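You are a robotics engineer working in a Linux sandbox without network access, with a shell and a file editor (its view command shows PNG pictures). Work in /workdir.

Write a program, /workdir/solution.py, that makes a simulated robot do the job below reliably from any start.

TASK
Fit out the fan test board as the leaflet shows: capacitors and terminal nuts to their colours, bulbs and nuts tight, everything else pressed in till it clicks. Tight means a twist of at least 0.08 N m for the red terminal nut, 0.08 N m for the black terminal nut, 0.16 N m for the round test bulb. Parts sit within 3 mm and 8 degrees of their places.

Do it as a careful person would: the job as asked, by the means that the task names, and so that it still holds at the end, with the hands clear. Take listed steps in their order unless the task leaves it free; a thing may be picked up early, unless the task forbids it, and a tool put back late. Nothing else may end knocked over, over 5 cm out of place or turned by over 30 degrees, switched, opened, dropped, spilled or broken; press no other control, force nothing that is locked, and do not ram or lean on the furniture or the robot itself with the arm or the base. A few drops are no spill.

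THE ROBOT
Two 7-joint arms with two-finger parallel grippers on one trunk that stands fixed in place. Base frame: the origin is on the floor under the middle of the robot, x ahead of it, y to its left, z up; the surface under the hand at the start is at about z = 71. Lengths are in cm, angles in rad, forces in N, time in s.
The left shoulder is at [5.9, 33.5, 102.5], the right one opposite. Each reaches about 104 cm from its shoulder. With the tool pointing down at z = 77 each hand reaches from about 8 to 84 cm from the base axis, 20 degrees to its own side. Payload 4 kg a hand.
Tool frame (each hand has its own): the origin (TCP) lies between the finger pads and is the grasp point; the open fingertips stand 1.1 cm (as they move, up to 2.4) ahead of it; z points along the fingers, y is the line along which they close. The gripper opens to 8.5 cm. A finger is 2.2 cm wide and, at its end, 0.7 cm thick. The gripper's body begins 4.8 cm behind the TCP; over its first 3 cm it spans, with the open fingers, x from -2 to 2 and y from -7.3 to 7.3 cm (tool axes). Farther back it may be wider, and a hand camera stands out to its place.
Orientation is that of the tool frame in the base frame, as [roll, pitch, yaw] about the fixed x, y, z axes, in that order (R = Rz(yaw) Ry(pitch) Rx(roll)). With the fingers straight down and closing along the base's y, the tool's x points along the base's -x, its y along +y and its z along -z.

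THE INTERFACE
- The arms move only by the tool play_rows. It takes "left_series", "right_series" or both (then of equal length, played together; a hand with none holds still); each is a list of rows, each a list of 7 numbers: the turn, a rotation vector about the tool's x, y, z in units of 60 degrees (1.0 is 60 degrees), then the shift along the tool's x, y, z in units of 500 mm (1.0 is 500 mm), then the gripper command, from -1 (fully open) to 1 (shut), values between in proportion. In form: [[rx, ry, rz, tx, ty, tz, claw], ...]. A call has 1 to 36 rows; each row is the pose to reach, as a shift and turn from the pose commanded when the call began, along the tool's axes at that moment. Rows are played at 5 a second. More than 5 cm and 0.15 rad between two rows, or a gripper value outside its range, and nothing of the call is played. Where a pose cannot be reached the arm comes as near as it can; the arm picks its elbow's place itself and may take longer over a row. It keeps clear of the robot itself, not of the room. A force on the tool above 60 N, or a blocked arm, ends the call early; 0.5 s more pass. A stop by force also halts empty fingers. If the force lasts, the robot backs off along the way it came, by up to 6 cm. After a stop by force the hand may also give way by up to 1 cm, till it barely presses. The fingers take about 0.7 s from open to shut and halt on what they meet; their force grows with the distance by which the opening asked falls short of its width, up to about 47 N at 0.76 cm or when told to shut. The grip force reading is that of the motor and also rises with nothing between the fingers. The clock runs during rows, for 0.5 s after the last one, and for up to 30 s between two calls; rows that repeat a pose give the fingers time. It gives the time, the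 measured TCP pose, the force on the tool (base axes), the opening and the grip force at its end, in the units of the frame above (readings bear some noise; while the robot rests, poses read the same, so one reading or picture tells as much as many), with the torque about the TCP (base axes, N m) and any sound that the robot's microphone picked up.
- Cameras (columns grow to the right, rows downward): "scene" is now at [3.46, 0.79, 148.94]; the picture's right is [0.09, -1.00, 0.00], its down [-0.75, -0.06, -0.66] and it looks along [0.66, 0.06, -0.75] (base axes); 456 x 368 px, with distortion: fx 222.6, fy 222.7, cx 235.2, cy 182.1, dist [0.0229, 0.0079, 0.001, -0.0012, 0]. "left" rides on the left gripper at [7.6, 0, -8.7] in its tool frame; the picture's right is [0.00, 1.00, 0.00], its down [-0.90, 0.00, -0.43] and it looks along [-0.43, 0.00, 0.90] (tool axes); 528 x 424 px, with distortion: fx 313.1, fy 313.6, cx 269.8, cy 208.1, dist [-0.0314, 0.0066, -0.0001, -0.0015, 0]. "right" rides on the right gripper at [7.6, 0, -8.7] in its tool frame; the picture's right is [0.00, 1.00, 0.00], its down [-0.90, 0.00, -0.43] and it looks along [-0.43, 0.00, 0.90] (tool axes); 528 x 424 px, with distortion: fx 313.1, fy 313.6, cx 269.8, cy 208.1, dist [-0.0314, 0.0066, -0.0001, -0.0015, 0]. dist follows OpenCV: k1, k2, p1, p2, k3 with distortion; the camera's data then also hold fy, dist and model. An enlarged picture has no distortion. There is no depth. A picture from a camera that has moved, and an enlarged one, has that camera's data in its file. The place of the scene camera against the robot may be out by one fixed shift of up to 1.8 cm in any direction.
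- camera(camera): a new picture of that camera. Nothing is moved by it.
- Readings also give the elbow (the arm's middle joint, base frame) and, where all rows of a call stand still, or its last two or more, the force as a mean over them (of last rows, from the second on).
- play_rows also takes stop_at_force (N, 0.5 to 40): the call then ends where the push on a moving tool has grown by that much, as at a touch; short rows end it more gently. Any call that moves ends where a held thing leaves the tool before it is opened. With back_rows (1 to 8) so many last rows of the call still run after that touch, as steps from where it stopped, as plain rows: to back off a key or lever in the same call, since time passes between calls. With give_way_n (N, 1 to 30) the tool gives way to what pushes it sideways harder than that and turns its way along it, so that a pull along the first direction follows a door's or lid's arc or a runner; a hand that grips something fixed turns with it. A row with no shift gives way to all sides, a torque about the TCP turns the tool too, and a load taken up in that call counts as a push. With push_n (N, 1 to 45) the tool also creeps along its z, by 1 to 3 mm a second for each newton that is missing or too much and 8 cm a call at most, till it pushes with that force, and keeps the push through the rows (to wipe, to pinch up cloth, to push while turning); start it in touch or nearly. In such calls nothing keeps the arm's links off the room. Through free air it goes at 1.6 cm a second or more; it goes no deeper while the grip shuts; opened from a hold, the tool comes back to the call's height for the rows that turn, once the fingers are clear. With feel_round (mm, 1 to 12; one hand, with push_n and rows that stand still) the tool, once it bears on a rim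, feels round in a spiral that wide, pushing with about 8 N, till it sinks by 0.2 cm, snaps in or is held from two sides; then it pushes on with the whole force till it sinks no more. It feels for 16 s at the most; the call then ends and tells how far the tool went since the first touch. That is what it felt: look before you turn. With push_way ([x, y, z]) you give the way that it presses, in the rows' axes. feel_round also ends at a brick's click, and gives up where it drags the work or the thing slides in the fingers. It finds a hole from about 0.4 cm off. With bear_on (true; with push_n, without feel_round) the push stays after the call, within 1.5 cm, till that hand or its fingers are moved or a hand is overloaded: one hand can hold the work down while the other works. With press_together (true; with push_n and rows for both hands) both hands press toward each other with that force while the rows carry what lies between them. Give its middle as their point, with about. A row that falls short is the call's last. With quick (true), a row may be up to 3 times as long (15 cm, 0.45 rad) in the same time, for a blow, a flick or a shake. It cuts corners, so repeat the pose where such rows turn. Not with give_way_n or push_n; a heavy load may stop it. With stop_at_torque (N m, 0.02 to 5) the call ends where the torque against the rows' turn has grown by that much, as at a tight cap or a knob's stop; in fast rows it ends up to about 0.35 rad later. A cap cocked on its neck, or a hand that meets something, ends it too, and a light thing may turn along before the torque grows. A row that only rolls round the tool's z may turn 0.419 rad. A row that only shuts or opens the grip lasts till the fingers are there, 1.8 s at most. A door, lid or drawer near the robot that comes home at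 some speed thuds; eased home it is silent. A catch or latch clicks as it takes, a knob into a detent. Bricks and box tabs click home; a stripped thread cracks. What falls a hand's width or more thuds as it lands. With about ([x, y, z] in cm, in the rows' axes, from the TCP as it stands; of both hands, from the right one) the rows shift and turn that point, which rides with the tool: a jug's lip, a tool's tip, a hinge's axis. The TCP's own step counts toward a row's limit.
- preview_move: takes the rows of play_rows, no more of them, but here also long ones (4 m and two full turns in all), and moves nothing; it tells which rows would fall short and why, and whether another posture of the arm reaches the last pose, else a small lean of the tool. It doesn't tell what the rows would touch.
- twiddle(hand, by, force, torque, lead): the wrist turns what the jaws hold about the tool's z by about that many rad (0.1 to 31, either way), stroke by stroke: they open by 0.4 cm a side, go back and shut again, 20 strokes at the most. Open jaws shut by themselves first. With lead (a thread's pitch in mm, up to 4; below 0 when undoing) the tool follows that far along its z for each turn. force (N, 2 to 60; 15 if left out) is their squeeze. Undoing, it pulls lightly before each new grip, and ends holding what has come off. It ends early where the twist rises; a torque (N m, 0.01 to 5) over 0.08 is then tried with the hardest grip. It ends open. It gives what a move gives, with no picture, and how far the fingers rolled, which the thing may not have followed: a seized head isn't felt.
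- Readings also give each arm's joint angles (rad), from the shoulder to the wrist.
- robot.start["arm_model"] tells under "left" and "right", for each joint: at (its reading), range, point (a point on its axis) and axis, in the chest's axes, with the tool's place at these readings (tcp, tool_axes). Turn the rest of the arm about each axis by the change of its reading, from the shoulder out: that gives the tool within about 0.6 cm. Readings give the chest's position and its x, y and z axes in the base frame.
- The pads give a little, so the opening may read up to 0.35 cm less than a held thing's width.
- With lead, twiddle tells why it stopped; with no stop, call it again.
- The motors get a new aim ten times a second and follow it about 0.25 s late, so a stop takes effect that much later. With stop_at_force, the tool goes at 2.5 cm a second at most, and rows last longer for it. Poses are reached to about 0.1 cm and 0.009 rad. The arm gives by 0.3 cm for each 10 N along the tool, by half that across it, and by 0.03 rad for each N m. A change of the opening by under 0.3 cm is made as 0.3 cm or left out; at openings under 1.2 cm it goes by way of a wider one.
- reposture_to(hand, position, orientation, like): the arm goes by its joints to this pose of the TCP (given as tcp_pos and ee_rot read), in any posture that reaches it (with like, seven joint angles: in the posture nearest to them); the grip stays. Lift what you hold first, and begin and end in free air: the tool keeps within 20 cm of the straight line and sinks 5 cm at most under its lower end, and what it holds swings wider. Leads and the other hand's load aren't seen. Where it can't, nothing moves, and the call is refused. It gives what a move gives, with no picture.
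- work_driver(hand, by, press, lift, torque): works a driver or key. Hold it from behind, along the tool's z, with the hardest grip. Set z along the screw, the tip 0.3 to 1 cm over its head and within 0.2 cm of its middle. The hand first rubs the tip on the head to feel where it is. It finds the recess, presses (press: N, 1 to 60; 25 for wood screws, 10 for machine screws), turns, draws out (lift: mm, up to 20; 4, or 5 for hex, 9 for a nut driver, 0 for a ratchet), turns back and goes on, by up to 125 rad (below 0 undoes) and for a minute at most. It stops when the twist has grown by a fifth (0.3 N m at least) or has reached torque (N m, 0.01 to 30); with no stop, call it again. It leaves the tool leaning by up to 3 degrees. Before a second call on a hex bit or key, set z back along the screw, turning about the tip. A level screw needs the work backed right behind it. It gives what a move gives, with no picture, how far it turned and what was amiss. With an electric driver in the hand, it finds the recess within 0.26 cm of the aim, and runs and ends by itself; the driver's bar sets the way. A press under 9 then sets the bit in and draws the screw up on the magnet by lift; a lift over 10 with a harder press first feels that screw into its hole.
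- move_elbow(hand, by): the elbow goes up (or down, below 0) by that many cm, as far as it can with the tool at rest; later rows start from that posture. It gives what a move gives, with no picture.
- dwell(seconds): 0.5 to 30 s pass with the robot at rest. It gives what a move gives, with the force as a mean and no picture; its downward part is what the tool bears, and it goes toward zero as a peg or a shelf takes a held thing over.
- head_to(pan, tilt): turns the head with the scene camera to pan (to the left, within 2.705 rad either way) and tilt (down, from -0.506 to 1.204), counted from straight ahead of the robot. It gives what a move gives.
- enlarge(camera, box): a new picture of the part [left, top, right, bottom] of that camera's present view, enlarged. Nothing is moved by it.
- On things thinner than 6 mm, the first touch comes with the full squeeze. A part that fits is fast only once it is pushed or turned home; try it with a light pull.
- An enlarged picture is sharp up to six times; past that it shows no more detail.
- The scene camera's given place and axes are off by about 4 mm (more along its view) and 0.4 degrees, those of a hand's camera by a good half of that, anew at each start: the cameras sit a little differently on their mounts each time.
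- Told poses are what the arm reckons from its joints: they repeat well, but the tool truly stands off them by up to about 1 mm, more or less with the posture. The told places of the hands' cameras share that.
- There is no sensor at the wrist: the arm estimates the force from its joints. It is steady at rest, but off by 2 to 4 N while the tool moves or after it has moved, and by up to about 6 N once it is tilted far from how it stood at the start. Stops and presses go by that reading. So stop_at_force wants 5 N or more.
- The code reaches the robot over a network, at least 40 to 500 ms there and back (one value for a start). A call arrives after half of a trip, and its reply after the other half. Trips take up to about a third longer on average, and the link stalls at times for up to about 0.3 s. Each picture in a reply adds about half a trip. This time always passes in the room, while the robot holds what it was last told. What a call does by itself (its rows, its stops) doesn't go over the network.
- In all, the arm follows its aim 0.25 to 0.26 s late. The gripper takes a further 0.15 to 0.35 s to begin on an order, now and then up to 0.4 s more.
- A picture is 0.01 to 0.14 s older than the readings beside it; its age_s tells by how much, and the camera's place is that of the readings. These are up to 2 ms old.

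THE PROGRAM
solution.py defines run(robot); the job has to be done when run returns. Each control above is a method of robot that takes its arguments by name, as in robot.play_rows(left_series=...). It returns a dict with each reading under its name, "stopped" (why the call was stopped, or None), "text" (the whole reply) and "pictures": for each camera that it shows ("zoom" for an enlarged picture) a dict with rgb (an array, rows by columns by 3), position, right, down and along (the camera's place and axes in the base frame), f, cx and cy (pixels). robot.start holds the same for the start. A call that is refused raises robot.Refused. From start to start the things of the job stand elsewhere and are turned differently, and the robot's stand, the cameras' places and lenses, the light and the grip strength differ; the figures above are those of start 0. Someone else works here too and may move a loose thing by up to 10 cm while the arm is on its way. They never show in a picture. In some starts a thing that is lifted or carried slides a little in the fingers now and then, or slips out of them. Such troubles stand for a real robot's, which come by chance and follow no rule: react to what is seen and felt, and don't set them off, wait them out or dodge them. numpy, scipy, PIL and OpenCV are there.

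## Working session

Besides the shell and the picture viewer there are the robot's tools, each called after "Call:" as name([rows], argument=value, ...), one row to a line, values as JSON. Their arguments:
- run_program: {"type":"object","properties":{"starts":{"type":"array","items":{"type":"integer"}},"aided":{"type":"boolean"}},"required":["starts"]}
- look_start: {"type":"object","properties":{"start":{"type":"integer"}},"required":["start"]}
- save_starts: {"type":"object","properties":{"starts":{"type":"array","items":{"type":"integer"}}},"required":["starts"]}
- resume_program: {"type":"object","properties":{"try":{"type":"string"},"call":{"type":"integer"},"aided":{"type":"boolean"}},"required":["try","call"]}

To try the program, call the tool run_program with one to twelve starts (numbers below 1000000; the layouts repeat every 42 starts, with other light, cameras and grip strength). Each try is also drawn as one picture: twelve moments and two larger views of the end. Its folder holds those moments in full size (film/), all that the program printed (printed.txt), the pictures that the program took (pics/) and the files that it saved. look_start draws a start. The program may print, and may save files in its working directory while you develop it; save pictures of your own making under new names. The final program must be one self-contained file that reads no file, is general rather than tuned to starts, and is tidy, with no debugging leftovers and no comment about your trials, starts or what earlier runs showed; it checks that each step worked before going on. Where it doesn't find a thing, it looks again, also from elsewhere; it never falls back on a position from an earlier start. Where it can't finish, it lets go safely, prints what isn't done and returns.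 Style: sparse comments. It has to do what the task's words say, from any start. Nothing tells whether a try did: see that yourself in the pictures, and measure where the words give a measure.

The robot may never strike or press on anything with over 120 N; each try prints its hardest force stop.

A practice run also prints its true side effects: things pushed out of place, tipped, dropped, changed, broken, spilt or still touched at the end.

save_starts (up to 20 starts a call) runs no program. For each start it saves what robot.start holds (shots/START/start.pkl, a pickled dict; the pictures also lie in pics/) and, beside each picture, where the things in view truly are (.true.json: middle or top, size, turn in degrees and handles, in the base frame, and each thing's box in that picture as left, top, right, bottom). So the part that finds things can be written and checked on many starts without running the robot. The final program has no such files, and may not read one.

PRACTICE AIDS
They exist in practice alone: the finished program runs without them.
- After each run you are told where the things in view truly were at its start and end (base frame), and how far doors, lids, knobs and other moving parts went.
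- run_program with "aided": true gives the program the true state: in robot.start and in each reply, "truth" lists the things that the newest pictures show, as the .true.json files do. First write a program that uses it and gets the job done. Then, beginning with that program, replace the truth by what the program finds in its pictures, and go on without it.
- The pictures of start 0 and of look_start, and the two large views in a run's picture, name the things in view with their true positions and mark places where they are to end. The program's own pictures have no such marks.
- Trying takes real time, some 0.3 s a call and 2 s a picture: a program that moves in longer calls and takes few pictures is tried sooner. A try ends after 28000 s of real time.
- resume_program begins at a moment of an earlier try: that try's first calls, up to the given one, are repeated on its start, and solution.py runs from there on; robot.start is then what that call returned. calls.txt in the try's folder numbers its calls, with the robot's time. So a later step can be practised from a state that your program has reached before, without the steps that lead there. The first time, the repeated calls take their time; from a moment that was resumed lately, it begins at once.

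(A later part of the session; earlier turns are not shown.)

```bash
cd /workdir; ls; ls dev runs shots tmp; wc -l dev/*.py
```

```text
dev
pics
runs
shots
solution.py
start0
tmp
dev:
a_geom.py
d_arm.py
measure.py
mini.py
mont.py
ortho.py
zm.py

runs:
002_start1
003_start0
004_start0
005_start0
006_start0
007_start0
008_start0

shots:
0
1
10
11
12
13
14
15
16
17
18
19
2
3
4
5
6
7
8
9

tmp:
a.png
b.png
mb.py
mp.py
  251 dev/a_geom.py
   72 dev/d_arm.py
   83 dev/measure.py
   47 dev/mini.py
   14 dev/mont.py
   13 dev/ortho.py
   10 dev/zm.py
  490 total
```

```bash
cd /workdir; cat dev/a_geom.py; cat dev/d_arm.py
```

```text
"""Fits out the fan test board: finds the parts with the hand cameras, turns them upright and seats them."""
import itertools

import cv2
import numpy as np
from scipy.spatial import ConvexHull
from scipy.spatial.transform import Rotation

DEG = np.pi / 180
EX, EY, EZ = np.eye(3)


# ---------------------------------------------------------------- poses

def unit(v):
    v = np.asarray(v, float)
    return v / (np.linalg.norm(v, axis=-1, keepdims=True) + 1e-12)


def turn(v):
    return Rotation.from_rotvec(v).as_matrix()


def rotvec(R):
    return Rotation.from_matrix(R).as_rotvec()


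def angle(a, b):
    return float(np.arccos(np.clip(unit(a) @ unit(b), -1, 1)))


def swing(a, b):
    """The shortest rotation that takes direction a to direction b."""
    return turn(unit(np.cross(a, b)) * angle(a, b))


def pose(R=None, p=(0, 0, 0)):
    R = np.eye(3) if R is None else np.asarray(R)
    p = np.asarray(p, float)
    T = np.zeros(np.broadcast_shapes(R.shape[:-2], p.shape[:-1]) + (4, 4))
    T[..., :3, :3], T[..., :3, 3], T[..., 3, 3] = R, p, 1
    return T


def shift(x=0.0, y=0.0, z=0.0):
    return pose(None, (x, y, z))


def moved(T, d):
    return pose(T[:3, :3], T[:3, 3] + d)


def inv(T):
    Rt = np.swapaxes(T[..., :3, :3], -1, -2)
    return pose(Rt, -(Rt @ T[..., :3, 3:])[..., 0])


def apply(T, P):
    return P @ np.swapaxes(T[..., :3, :3], -1, -2) + (T[:3, 3] if T.ndim == 2 else T[..., None, :3, 3])


def frame(z, y):
    z = unit(z)
    y = unit(y - z * (z @ y))
    return np.stack([np.cross(y, z), y, z], 1)


def gap(A, B):
    return float(np.linalg.norm(A[:3, 3] - B[:3, 3])), float(np.linalg.norm(rotvec(A[:3, :3].T @ B[:3, :3])))


def between(A, B, t):
    return pose(A[:3, :3] @ turn(rotvec(A[:3, :3].T @ B[:3, :3]) * t), A[:3, 3] + (B[:3, 3] - A[:3, 3]) * t)


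def spaced(length, step, least=1):
    n = max(least, int(round(length / step + 0.013)))
    return (np.arange(n) + 0.5) / n


# ---------------------------------------------------------------- shapes

class Shape:
    """A rigid thing made of convex pieces, with the edges and the coloured skin that a camera sees of it."""

    def __init__(self, step=0.22):
        self.step = step
        self.hulls, self.corners, self.edge_rows, self.limb_rows, self.skin_rows = [], [], [], [], []
        self.globe = None

    def _hull(self, V):
        planes = ConvexHull(V).equations
        self.hulls.append(planes[np.unique(planes.round(4), axis=0, return_index=True)[1]])
        self.corners.append(np.asarray(V))

    def _edges(self, P, T, n1, n2, colour, radius=0.0, flat=False):
        rows = np.zeros((len(P), 15))
        for k, v in enumerate((P, T, n1, n2)):
            rows[:, 3 * k:3 * k + 3] = v
        rows[:, 12:] = radius, flat, COLOURS.index(colour)
        self.edge_rows.append(rows)

    def _skin(self, P, n, colour):
        rows = np.zeros((len(P), 7))
        rows[:, :3], rows[:, 3:6], rows[:, 6] = P, n, COLOURS.index(colour)
        self.skin_rows.append(rows)

    def line(self, a, b, n1, n2, colour, radius=0.0, flat=False):
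        a, b = np.asarray(a, float), np.asarray(b, float)
        t = spaced(np.linalg.norm(b - a), self.step)[:, None]
        self._edges(a + (b - a) * t, unit(b - a), n1, n2, colour, radius, flat)

    def block(self, size, centre, colour, radius=0.0, R=np.eye(3), edges=True):
        half, centre = np.array(size) / 2, np.asarray(centre, float)
        signs = np.array(list(itertools.product((-1, 1), repeat=3)))
        bevels = np.eye(3) if radius else [0]
        self._hull(centre + np.concatenate([signs * (half - radius + radius * b) for b in bevels]) @ R.T)
        if not edges:
            return self
        core = R * (half - radius)
        for i, j, k in ((0, 1, 2), (1, 2, 0), (2, 0, 1)):
            for a, b in itertools.product((-1, 1), repeat=2):
                mid = centre + a * core[:, j] + b * core[:, k]
                self.line(mid - core[:, i], mid + core[:, i], a * R[:, j], b * R[:, k], colour, radius)
            u, v = (2 * spaced(size[m], 2.2 * self.step) - 1 for m in (j, k))
            grid = np.array([s * core[:, j] + t * core[:, k] for s in u for t in v])
            for a in (-1, 1):
                self._skin(centre + a * half[i] * R[:, i] + grid, a * R[:, i], colour)
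        return self

    def _round(self, r, step):
        phi = 2 * np.pi * spaced(2 * np.pi * r, step, 8)
        return np.stack([np.cos(phi), np.sin(phi), 0 * phi], 1)

    def lathe(self, profile, colour, at=(0, 0), hull=True, bare=()):
        """A solid of revolution; the profile lists (radius, height) from the bottom up."""
        at = np.array([*at, 0.0])
        pts = np.array([(0, profile[0][1]), *profile, (0, profile[-1][1])], float)
        d = np.diff(pts, axis=0)
        normals = unit(np.stack([d[:, 1], -d[:, 0]], 1))
        if hull:
            self._hull(np.concatenate([at + self._round(1, 0.39) * r + z * EZ for r, z in profile]))
        for k, (nr, nz) in enumerate(normals):
            length = np.linalg.norm(d[k])
            if k and pts[k, 0] > 0.1 and normals[k - 1] @ normals[k] < 0.9:
                e = self._round(pts[k, 0], self.step)
                self._edges(at + e * pts[k, 0] + pts[k, 1] * EZ, np.cross(EZ, e),
                            e * normals[k - 1, 0] + EZ * normals[k - 1, 1], e * nr + EZ * nz, colour)
            if length < 0.05:
                continue
            if nr > 0.05:
                for r, z in pts[k] + d[k] * spaced(length, self.step)[:, None]:
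                    self.limb_rows += [[*at[:2], r, z, nr, nz, side, COLOURS.index(colour)] for side in (-1, 1)]
            if k not in bare and length > 0.25:
                for r, z in pts[k] + d[k] * spaced(length, 2.2 * self.step)[:, None]:
                    e = self._round(r, 2.2 * self.step)
                    self._skin(at + e * r + z * EZ, e * nr + EZ * nz, colour)
        return self

    def ball(self, r, z, colour):
        k = np.arange(160) + 0.5
        up, phi = 1 - k / 80, k * np.pi * (3 - 5 ** 0.5)
        n = np.stack([np.sqrt(1 - up ** 2) * np.cos(phi), np.sqrt(1 - up ** 2) * np.sin(phi), up], 1)
        self._hull(n * r + z * EZ)
        self._skin(n * r + z * EZ, n, colour)
        self.globe = (r, z * EZ, COLOURS.index(colour))
        return self

    def disc(self, r, z, colour, at=(0, 0), up=1, skin=True):
        """A round mark or the mouth of a hole on a level face."""
        e, at = self._round(r, self.step), np.array([*at, z])
        self._edges(at + e * r, np.cross(EZ, e), up * EZ, up * EZ, colour, flat=True)
        if skin:
            self._skin(at + self._round(r / 2, self.step) * r / 2, up * EZ, colour)
        return self

    def window(self, size, centre, colour, corner=0.0):
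        """A rectangular mark or the mouth of a slot on a level face."""
        half = np.array([*size, 0.0]) / 2
        for i, a in itertools.product((0, 1), (-1, 1)):
            mid, along = centre + a * half * np.eye(3)[i], (half - corner) * np.eye(3)[1 - i]
            self.line(mid - along, mid + along, EZ, EZ, colour, flat=True)
        return self

    def finish(self):
        def outside(P):
            return ~np.any([(P @ h[:, :3].T + h[:, 3]).max(1) < -0.01 for h in self.hulls], 0)

        def stack(rows, n):
            return np.vstack([np.zeros((0, n))] + [np.atleast_2d(r) for r in rows])

        e, s = stack(self.edge_rows, 15), stack(self.skin_rows, 7)
        self.edges = e[outside(e[:, :3] + unit(e[:, 6:9] + e[:, 9:12]) * (e[:, 12:13] + 0.05))]
        self.skin = s[outside(s[:, :3] + s[:, 3:6] * 0.05)]
        self.limbs = stack(self.limb_rows, 8)
        self.points = np.concatenate(self.corners)
        self.low, self.high = self.points.min(0), self.points.max(0)
        self.middle = (self.low + self.high) / 2
        self.reach = np.linalg.norm(self.points - self.middle, axis=1).max()
        return self

    def hides(self, P, eye, margin=0.03):
        """Which points lie behind or inside the shape, seen from eye; a negative margin grows the shape."""
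        hidden, ray = np.zeros(len(P), bool), eye - P
        for h in self.hulls:
            d, v = P @ h[:, :3].T + h[:, 3] + margin, ray @ h[:, :3].T
            t = -d / np.where(np.abs(v) < 1e-9, 1e-9, v)
            hidden |= np.where(v < 0, t, 0).max(1).clip(0) < np.where(v >= 0, t, 1).min(1).clip(None, 1)
        return hidden

    def distance(self, P):
        return np.min([(P @ h[:, :3].T + h[:, 3]).max(-1) for h in self.hulls], 0)

    def contour(self, eye, every=1):
        """Per eye: edge points, their outward normals across the view, their role and their colour.

        The role is 0 for unseen, 1 for a crease, 2 for a mark and 3 for the outline."""
        eye = eye[..., None, :]
        e, m = self.edges[::every], self.limbs[(np.arange(len(self.limbs)) // 2) % every == 0]
        ray = unit(eye - e[:, :3])
        s1, s2 = (ray * e[:, 6:9]).sum(-1), (ray * e[:, 9:12]).sum(-1)
        rim = (s1 > 0) != (s2 > 0)
        role = np.where(rim, 3, np.where(np.minimum(s1, s2) > 0.12, 1 + e[:, 13], 0))
        out = unit(np.where(rim, np.abs(s2), 1)[..., None] * e[:, 6:9]
                   + np.where(rim, np.abs(s1), 1)[..., None] * e[:, 9:12])
        across = np.cross(e[:, 3:6], ray)
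        role = np.where((across ** 2).sum(-1) > 0.08, role, 0)
        across = unit(across) * np.where((across * out).sum(-1) < 0, -1, 1)[..., None]
        d = eye[..., :2] - m[:, :2]
        rho = np.linalg.norm(d, axis=-1) + 1e-9
        c = (m[:, 2] - m[:, 5] / m[:, 4] * (eye[..., 2] - m[:, 3])) / rho
        phi = np.arctan2(d[..., 1], d[..., 0]) + m[:, 6] * np.arccos(c.clip(-1, 1))
        cos, sin = np.cos(phi), np.sin(phi)
        limb = np.stack([m[:, 0] + m[:, 2] * cos, m[:, 1] + m[:, 2] * sin, m[:, 3] + 0 * cos], -1)
        normal = np.stack([m[:, 4] * cos, m[:, 4] * sin, m[:, 5] + 0 * cos], -1)
        found = [(e[:, :3] + out * e[:, 12:13], across, role, e[:, 14]),
                 (limb, normal, np.where(np.abs(c) < 0.995, 3, 0), m[:, 7])]
        if self.globe:
            r, centre, colour = self.globe
            ray, ring = unit(eye - centre), self._round(r, self.step * every)
            side = unit(np.cross(ray, [0.013, 0.007, 1]))
            s = r / np.linalg.norm(eye - centre, axis=-1, keepdims=True)
            normal = (ring[:, :1] * side + ring[:, 1:2] * np.cross(ray, side)) * np.sqrt(1 - s * s) + ray * s
            limb = centre + r * normal
            found.append((limb, normal, np.where(normal[..., 2] > -0.75, 3, 0), np.full(len(ring), colour)))
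        P, M, role, colour = zip(*found)
        return (np.concatenate(P, -2), np.concatenate(M, -2),
                np.concatenate(role, -1).astype(int), np.concatenate(colour).astype(int))


COLOURS = ["any", "white", "cream", "black", "red", "yellow", "blue", "green", "brass", "steel", "brown", "plate"]


# ---------------------------------------------------------------- arms

class Slipped(Exception):
    """The held part has left the fingers."""


class Setback(Exception):
    """A step did not work; the part is to be tried afresh."""


def about(axis, a):
    return turn(np.multiply.outer(np.asarray(a, float), axis))


def zyz(R):
    return (np.arctan2(R[..., 1, 2], R[..., 0, 2]), np.arccos(R[..., 2, 2].clip(-1, 1)),
            np.arctan2(R[..., 2, 1], -R[..., 2, 0]))


class Linkage:
    """Closed-form kinematics of one arm, taken as ball, hinge and ball."""

    SWIVELS = np.radians([0, 12, 24, 36, 48, 60, 72])

    def __init__(self, model, chest):
        points, axes = np.array(model["point"]), np.array(model["axis"])
        self.shoulder = np.array([*points[0, :2], points[1, 2]]) + chest
        self.side = np.sign(self.shoulder[1])
        self.upper, self.fore = np.linalg.norm(points[3] - points[1]), np.linalg.norm(points[5] - points[3])
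        self.hand = np.linalg.norm(model["tcp"] - points[5])
        self.limits = np.array(model["range"])[:, 1]
        R, self.signs = np.eye(3), []
        for k, (axis, q) in enumerate(zip(axes, model["at"])):
            self.signs.append(np.sign((R.T @ axis)[1 if k % 2 else 2]))
            R = turn(unit(axis) * q) @ R
        self.signs = np.array(self.signs)
        self.mount = R.T @ np.array(model["tool_axes"]).T

    def forward(self, q):
        """The tool's pose, the elbow and the wrist."""
        R, frames = np.eye(3), []
        for k in range(7):
            R = R @ about(EY if k % 2 else EZ, q[..., k] * self.signs[k])
            frames.append(R)
        elbow = self.shoulder + frames[2][..., 2] * self.upper
        wrist = elbow + frames[4][..., 2] * self.fore
        return pose(R @ self.mount, wrist + R[..., 2] * self.hand), elbow, wrist

    def solve(self, T):
        """For each tool pose, the easiest joint angles and their strain; 1 or more is out of reach."""
        T = np.asarray(T).reshape(-1, 1, 4, 4)
        line = T[..., :3, 3] - T[..., :3, 2] * self.hand - self.shoulder
        length = np.linalg.norm(line, axis=-1, keepdims=True)
        span, line = length.clip(20, self.upper + self.fore - 0.01), line / length
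        up = unit(EZ - line * line[..., 2:])
        out = np.cos(self.SWIVELS)[:, None] * up + np.sin(self.SWIVELS)[:, None] * self.side * np.cross(up, line)
        cos = (self.upper ** 2 + span ** 2 - self.fore ** 2) / (2 * self.upper * span)
        u = line * cos + out * np.sqrt(1 - cos ** 2)
        f, n = unit(line * span - u * self.upper), np.cross(out, line)
        U, F = (np.stack([np.cross(n, a), n, a], -1) for a in (u, f))
        q = np.stack([*zyz(U), np.arccos((u * f).sum(-1).clip(-1, 1)),
                      *zyz(np.swapaxes(F, -1, -2) @ T[..., :3, :3] @ self.mount.T)], -1) * self.signs
        room = self.limits - np.abs(q)
        strain = np.max([(length[..., 0] - self.upper - self.fore + 5.5) / 4 + 0 * room[..., 0],
                         (0.45 - room[..., 5]) / 0.35, (0.6 - np.abs(q[..., 5])) / 0.35, (0.4 - room[..., 3]) / 0.3,
                         (0.65 - room[..., 6]) / 0.45, (0.65 - room[..., 4]) / 0.4, (0.5 - room[..., 1]) / 0.4,
                         (0.35 - np.abs(q[..., 1])) / 0.25], 0).clip(0)
        best = (strain + 0.5 * (self.SWIVELS - 0.5) ** 2).argmin(1)
        rows = np.arange(len(q))
        return q[rows, best], strain[rows, best]
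```

```bash
cd /workdir; cat dev/mini.py; cat dev/measure.py; cat dev/mont.py dev/zm.py
```

```text
import pickle
DOWN = np.diag([-1.,1.,-1.])
def Rx(a): return turn([a*DEG,0,0])
def Ry(a): return turn([0,a*DEG,0])
def Rz(a): return turn([0,0,a*DEG])
CAM_P = np.array([7.6,0,-8.7]); CAM_R = np.array([[0,1,0],[-0.9026,0,-0.4304],[-0.4304,0,0.9026]]).T
def tip(w): return 1.08+0.95*(np.sqrt(5.715**2-(w/2-0.49)**2)-4.30)
STD=('time','stopped','text','pictures','truth','chest','head')
class H:
    def __init__(s, robot, h):
        s.r=robot; s.h=h; s.last=robot.start; s.claw=-1. if robot.start[h+'_gripper_width']>8 else 1.
    @property
    def T(s): return pose(Rotation.from_euler('xyz', s.last[s.h+'_ee_rot']).as_matrix(), s.last[s.h+'_tcp_pos'])
    def rows(s, Ts):
        I=inv(s.T); return [[float(x) for x in (*(rotvec((I@T)[:3,:3])/(np.pi/3)), *((I@T)[:3,3]/50), s.claw)] for T in Ts]
    def play(s, Ts, tag=None, **kw):
        for i in range(0,len(Ts),36):
            s.last=s.r.play_rows(**{s.h+'_series': s.rows(Ts[i:i+36])}, **kw)
            if s.last['stopped']: break
        s.show(tag, Ts[-1]); return s.last
    def move(s, T, tag=None, dp=4.0, **kw):
        d,a=gap(s.T,T); n=int(max(1,np.ceil(d/dp),np.ceil(a/0.13))); A=s.T
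        return s.play([between(A,T,(k+1)/n) for k in range(n)], tag, **kw)
    def by(s, d, tag=None, **kw): return s.move(moved(s.T,np.array(d,float)), tag, **kw)
    def exact(s,T,tag=None):
        s.move(T); s.move(T,tag)
    def grip(s, w, tag=None):
        s.claw=float(np.clip(1-2*w/8.5,-1,1)); return s.play([s.T], tag)
    def still(s,n,tag=None,**kw): return s.play([s.T]*n, tag, **kw)
    def call(s,name,tag='',**kw):
        s.last=getattr(s.r,name)(**kw); s.show(tag+' '+name)
    def show(s, tag, T=None):
        r,h=s.last,s.h
        extra={k:v for k,v in r.items() if not k.startswith(STD+('left_','right_','left joints allow','right joints allow'))}
        if tag is None and not extra and not r['stopped']: return
        e=(s.T[:3,3]-T[:3,3]).round(2) if T is not None else ''
        print(f"{tag} t{r['time']} p{r[h+'_tcp_pos']} e{e} F{r[h+'_contact_force']} M{r[h+'_moment']} w{r[h+'_gripper_width']} g{r[h+'_grasp_force']}", r['stopped'] or '', extra or '')
    def shot(s,tag,P=None,size=8):
        if P is None: box=[150,130,390,330]
        else:
            T=s.T; R=T[:3,:3]@CAM_R; c=R.T@(np.array(P)-apply(T,CAM_P)); u,v=313*c[0]/c[2]+269.8,313*c[1]/c[2]+208; k=size/c[2]*313/2
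            box=[int(x) for x in (max(0,u-k*1.245),max(0,v-k),min(528,u+k*1.245),min(424,v+k))]
        r=s.r.enlarge(camera=s.h,box=box); pickle.dump(r['pictures']['zoom'],open(f'z_{tag}.pkl','wb'))
        return r
def truth(r,name):
    for t in r.get('truth',[]):
        if name in t['name']: print('   TRUE',t['name'],t['centre'],t['yaw'],t['tilt'],t['foot_top_z'])
import sys,pickle; sys.path.insert(0,'/workdir/dev')
from a_geom import *
from mont import mont
class View:
    def __init__(s,p):
        s.rgb=p['rgb']; s.R=np.stack([p['right'],p['down'],p['along']],1); s.R=Rotation.from_matrix(s.R).as_matrix(); s.p=np.array(p['position'],float)
        s.f,s.cx,s.cy=p['f'],p['cx'],p['cy']; assert 'dist' not in p
        s.img=cv2.GaussianBlur(np.log(s.rgb.astype('f4')+25),(0,0),0.7)
        s.R0,s.p0=s.R,s.p
    def project(s,P):
        c=(P-s.p)@s.R; return np.stack([c[...,0]/c[...,2]*s.f+s.cx, c[...,1]/c[...,2]*s.f+s.cy],-1).astype('f4')
    def sample(s,P):
        uv=s.project(P); return cv2.remap(s.img,uv,None,cv2.INTER_LINEAR,borderMode=cv2.BORDER_REPLICATE), ((uv>2)&(uv<np.array(s.rgb.shape[1::-1])-3)).all(-1)
def search(v,X,M,rng):
    px=np.linalg.norm(X-v.p,axis=1).mean()/v.f
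    n=int(max(4,min(20,rng/px))); step=max(px,rng/n); ss=np.arange(-n-1,n+2)*step
    tang=unit(np.cross(M,X-v.p))
    prof=0
    for k in (-2,0,2):
        a,ok=v.sample(X[:,None]+M[:,None]*ss[:,None]+tang[:,None]*k*px); prof=prof+a/3
    g=np.linalg.norm(prof[:,2:]-prof[:,:-2],axis=-1); s=ss[1:-1]
    peak=(g[:,1:-1]>=g[:,2:])&(g[:,1:-1]>g[:,:-2])
    sc=peak*np.sqrt(g[:,1:-1])*np.exp(-0.5*(s[1:-1]/(rng*0.6))**2)
    k=sc.argmax(1)+1; i=np.arange(len(k))
    a,b,c=g[i,k-1],g[i,k],g[i,k+1]
    off=s[k]+step*0.5*(a-c)/np.minimum(a-2*b+c,-1e-6)
    w=ok.all(1)*(sc.max(1)>0)*np.clip((b-0.04)/0.15,0,1)
    return np.where(w>0,off,0),w
def visible(sh,T,v):
    eye=apply(inv(T),v.p); P,M,role,_=sh.contour(eye)
    idx=np.nonzero(role)[0]
    idx=idx[~sh.hides(P[idx]+M[idx]*0.04*(role[idx]==3)[:,None]+unit(eye-P[idx])*0.15,eye)]
    return idx,P,M,role
def draw(v,items,sc=1):
    im=cv2.resize(v.rgb[...,::-1],None,fx=sc,fy=sc).copy()
    for sh,T in items:
        idx,P,M,role=visible(sh,T,v)
        for q,r in zip(v.project(apply(T,P[idx])),role[idx]):
            cv2.circle(im,(int((q[0]+.5)*sc*16-8),int((q[1]+.5)*sc*16-8)),20,[0,(255,255,0),(0,255,255),(0,255,0)][r],-1,cv2.LINE_AA,4)
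    return im
def measure(build,par,inst,free,ranges=(0.5,0.4,0.3,0.2,0.15,0.1,0.08,0.06,0.06),calib=None,ownshift=False,fixpose=False):
    "inst: list of [T, views]"
    par=dict(par)
    for it,rng in enumerate(ranges):
        sh=build(**par); fr=free if it>=2 else []
        alts=[build(**{**par,k:par[k]+1e-4}) for k in fr]
        nv=sum(len(vs) for _,vs in inst)
        N=6*len(inst)+len(fr)+6+2*nv; rows=[];rhs=[];ws=[]; kv=0
        for j,(T,vs) in enumerate(inst):
            for v in vs:
                kv+=1
                idx,P,M,role=visible(sh,T,v); X=apply(T,P[idx]); Mw=M[idx]@T[:3,:3].T
                off,w=search(v,X,Mw,rng); w=w*np.where(role[idx]==1,0.2,1)
                J=np.zeros((len(idx),N)); J[:,6*j:6*j+3]=Mw; J[:,6*j+3:6*j+6]=np.cross(X-T[:3,3],Mw)
                eye=apply(inv(T),v.p)
                for k,a in enumerate(alts):
                    P2=a.contour(eye)[0]
                    if len(P2)==len(P): J[:,6*len(inst)+k]=np.clip(((P2-P)[idx]*M[idx]).sum(1)/1e-4,-20,20)
                o=6*len(inst)+len(fr)
                if calib is not None: J[:,o:o+3]=-Mw@v.R; J[:,o+3:o+6]=-np.cross(X-v.p,Mw)@v.R
                if ownshift: J[:,o+4+2*kv:o+6+2*kv]=-Mw@v.R[:,:2]
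                rows.append(J);rhs.append(off);ws.append(w)
        J=np.vstack(rows);r=np.concatenate(rhs);w0=np.concatenate(ws); d=np.zeros(N)
        reg=np.full(N,0.05); reg[N-2*nv:]=1.0
        if fixpose: reg[:6*len(inst)]=1e6
        for _ in range(5):
            e=r-J@d; w=w0/(1+(e/(rng*0.25))**2)**2
            d=np.linalg.solve(J.T@(J*w[:,None])+np.diag(reg),J.T@(w*r))
        kv=0
        for j,I in enumerate(inst):
            I[0]=pose(turn(d[6*j+3:6*j+6])@I[0][:3,:3],I[0][:3,3]+d[6*j:6*j+3])
            for v in I[1]:
                kv+=1
                if calib is not None: v.p=v.p+v.R@d[o:o+3]; v.R=v.R@turn(d[o+3:o+6])
                if ownshift: v.p=v.p+v.R[:,:2]@d[o+4+2*kv:o+6+2*kv]
        if calib is not None: calib+=d[o:o+6]
        for k,n in enumerate(fr): par[n]+=d[6*len(inst)+k]
    print('rms',np.sqrt((w*e*e).sum()/w.sum()).round(4),'n',int(w.sum()),{k:round(float(x),3) for k,x in par.items()})
    for T,_ in inst: print('   ',T[:3,3].round(2),Rotation.from_matrix(T[:3,:3]).as_euler('xyz',degrees=True).round(1))
    return par
def L(d,*names): 
    import os
    return [View(pickle.load(open(f'/workdir/runs/{d}/z_{n}.pkl','rb'))) for n in names if os.path.exists(f'/workdir/runs/{d}/z_{n}.pkl')]
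import sys, cv2, numpy as np
def mont(ims, cols, out='/workdir/tmp/a.png', scale=1.0, labels=None):
    ims=[cv2.resize(i,None,fx=scale,fy=scale,interpolation=cv2.INTER_CUBIC if scale>1 else cv2.INTER_AREA) if scale!=1 else i.copy() for i in ims]
    H=max(i.shape[0] for i in ims); W=max(i.shape[1] for i in ims)
    rows=-(-len(ims)//cols)
    g=np.zeros((rows*H,cols*W,3),'u1')
    for k,i in enumerate(ims):
        y,x=k//cols*H,k%cols*W
        g[y:y+i.shape[0],x:x+i.shape[1]]=i
        if labels: cv2.putText(g,str(labels[k]),(x+3,y+14),0,0.45,(0,255,255),1,cv2.LINE_AA)
    cv2.imwrite(out,g)
if __name__=='__main__':
    cols=int(sys.argv[1]); sc=float(sys.argv[2]); fs=sys.argv[3:]
    mont([cv2.imread(f) for f in fs],cols,scale=sc,labels=[f.split('/')[-1][:-4] for f in fs])
import sys,pickle,cv2,numpy as np
sys.path.insert(0,'/workdir/dev')
from mont import mont
d=sys.argv[1]; cols=int(sys.argv[2]); sc=float(sys.argv[3]); names=sys.argv[4:]
ims=[];lab=[]
import os
for n in names:
    f=f'{d}/z_{n}.pkl'
    ims.append(pickle.load(open(f,'rb'))['rgb'][...,::-1] if os.path.exists(f) else np.zeros((10,10,3),'u1')); lab.append(n)
mont(ims,cols,scale=sc,labels=lab)
```

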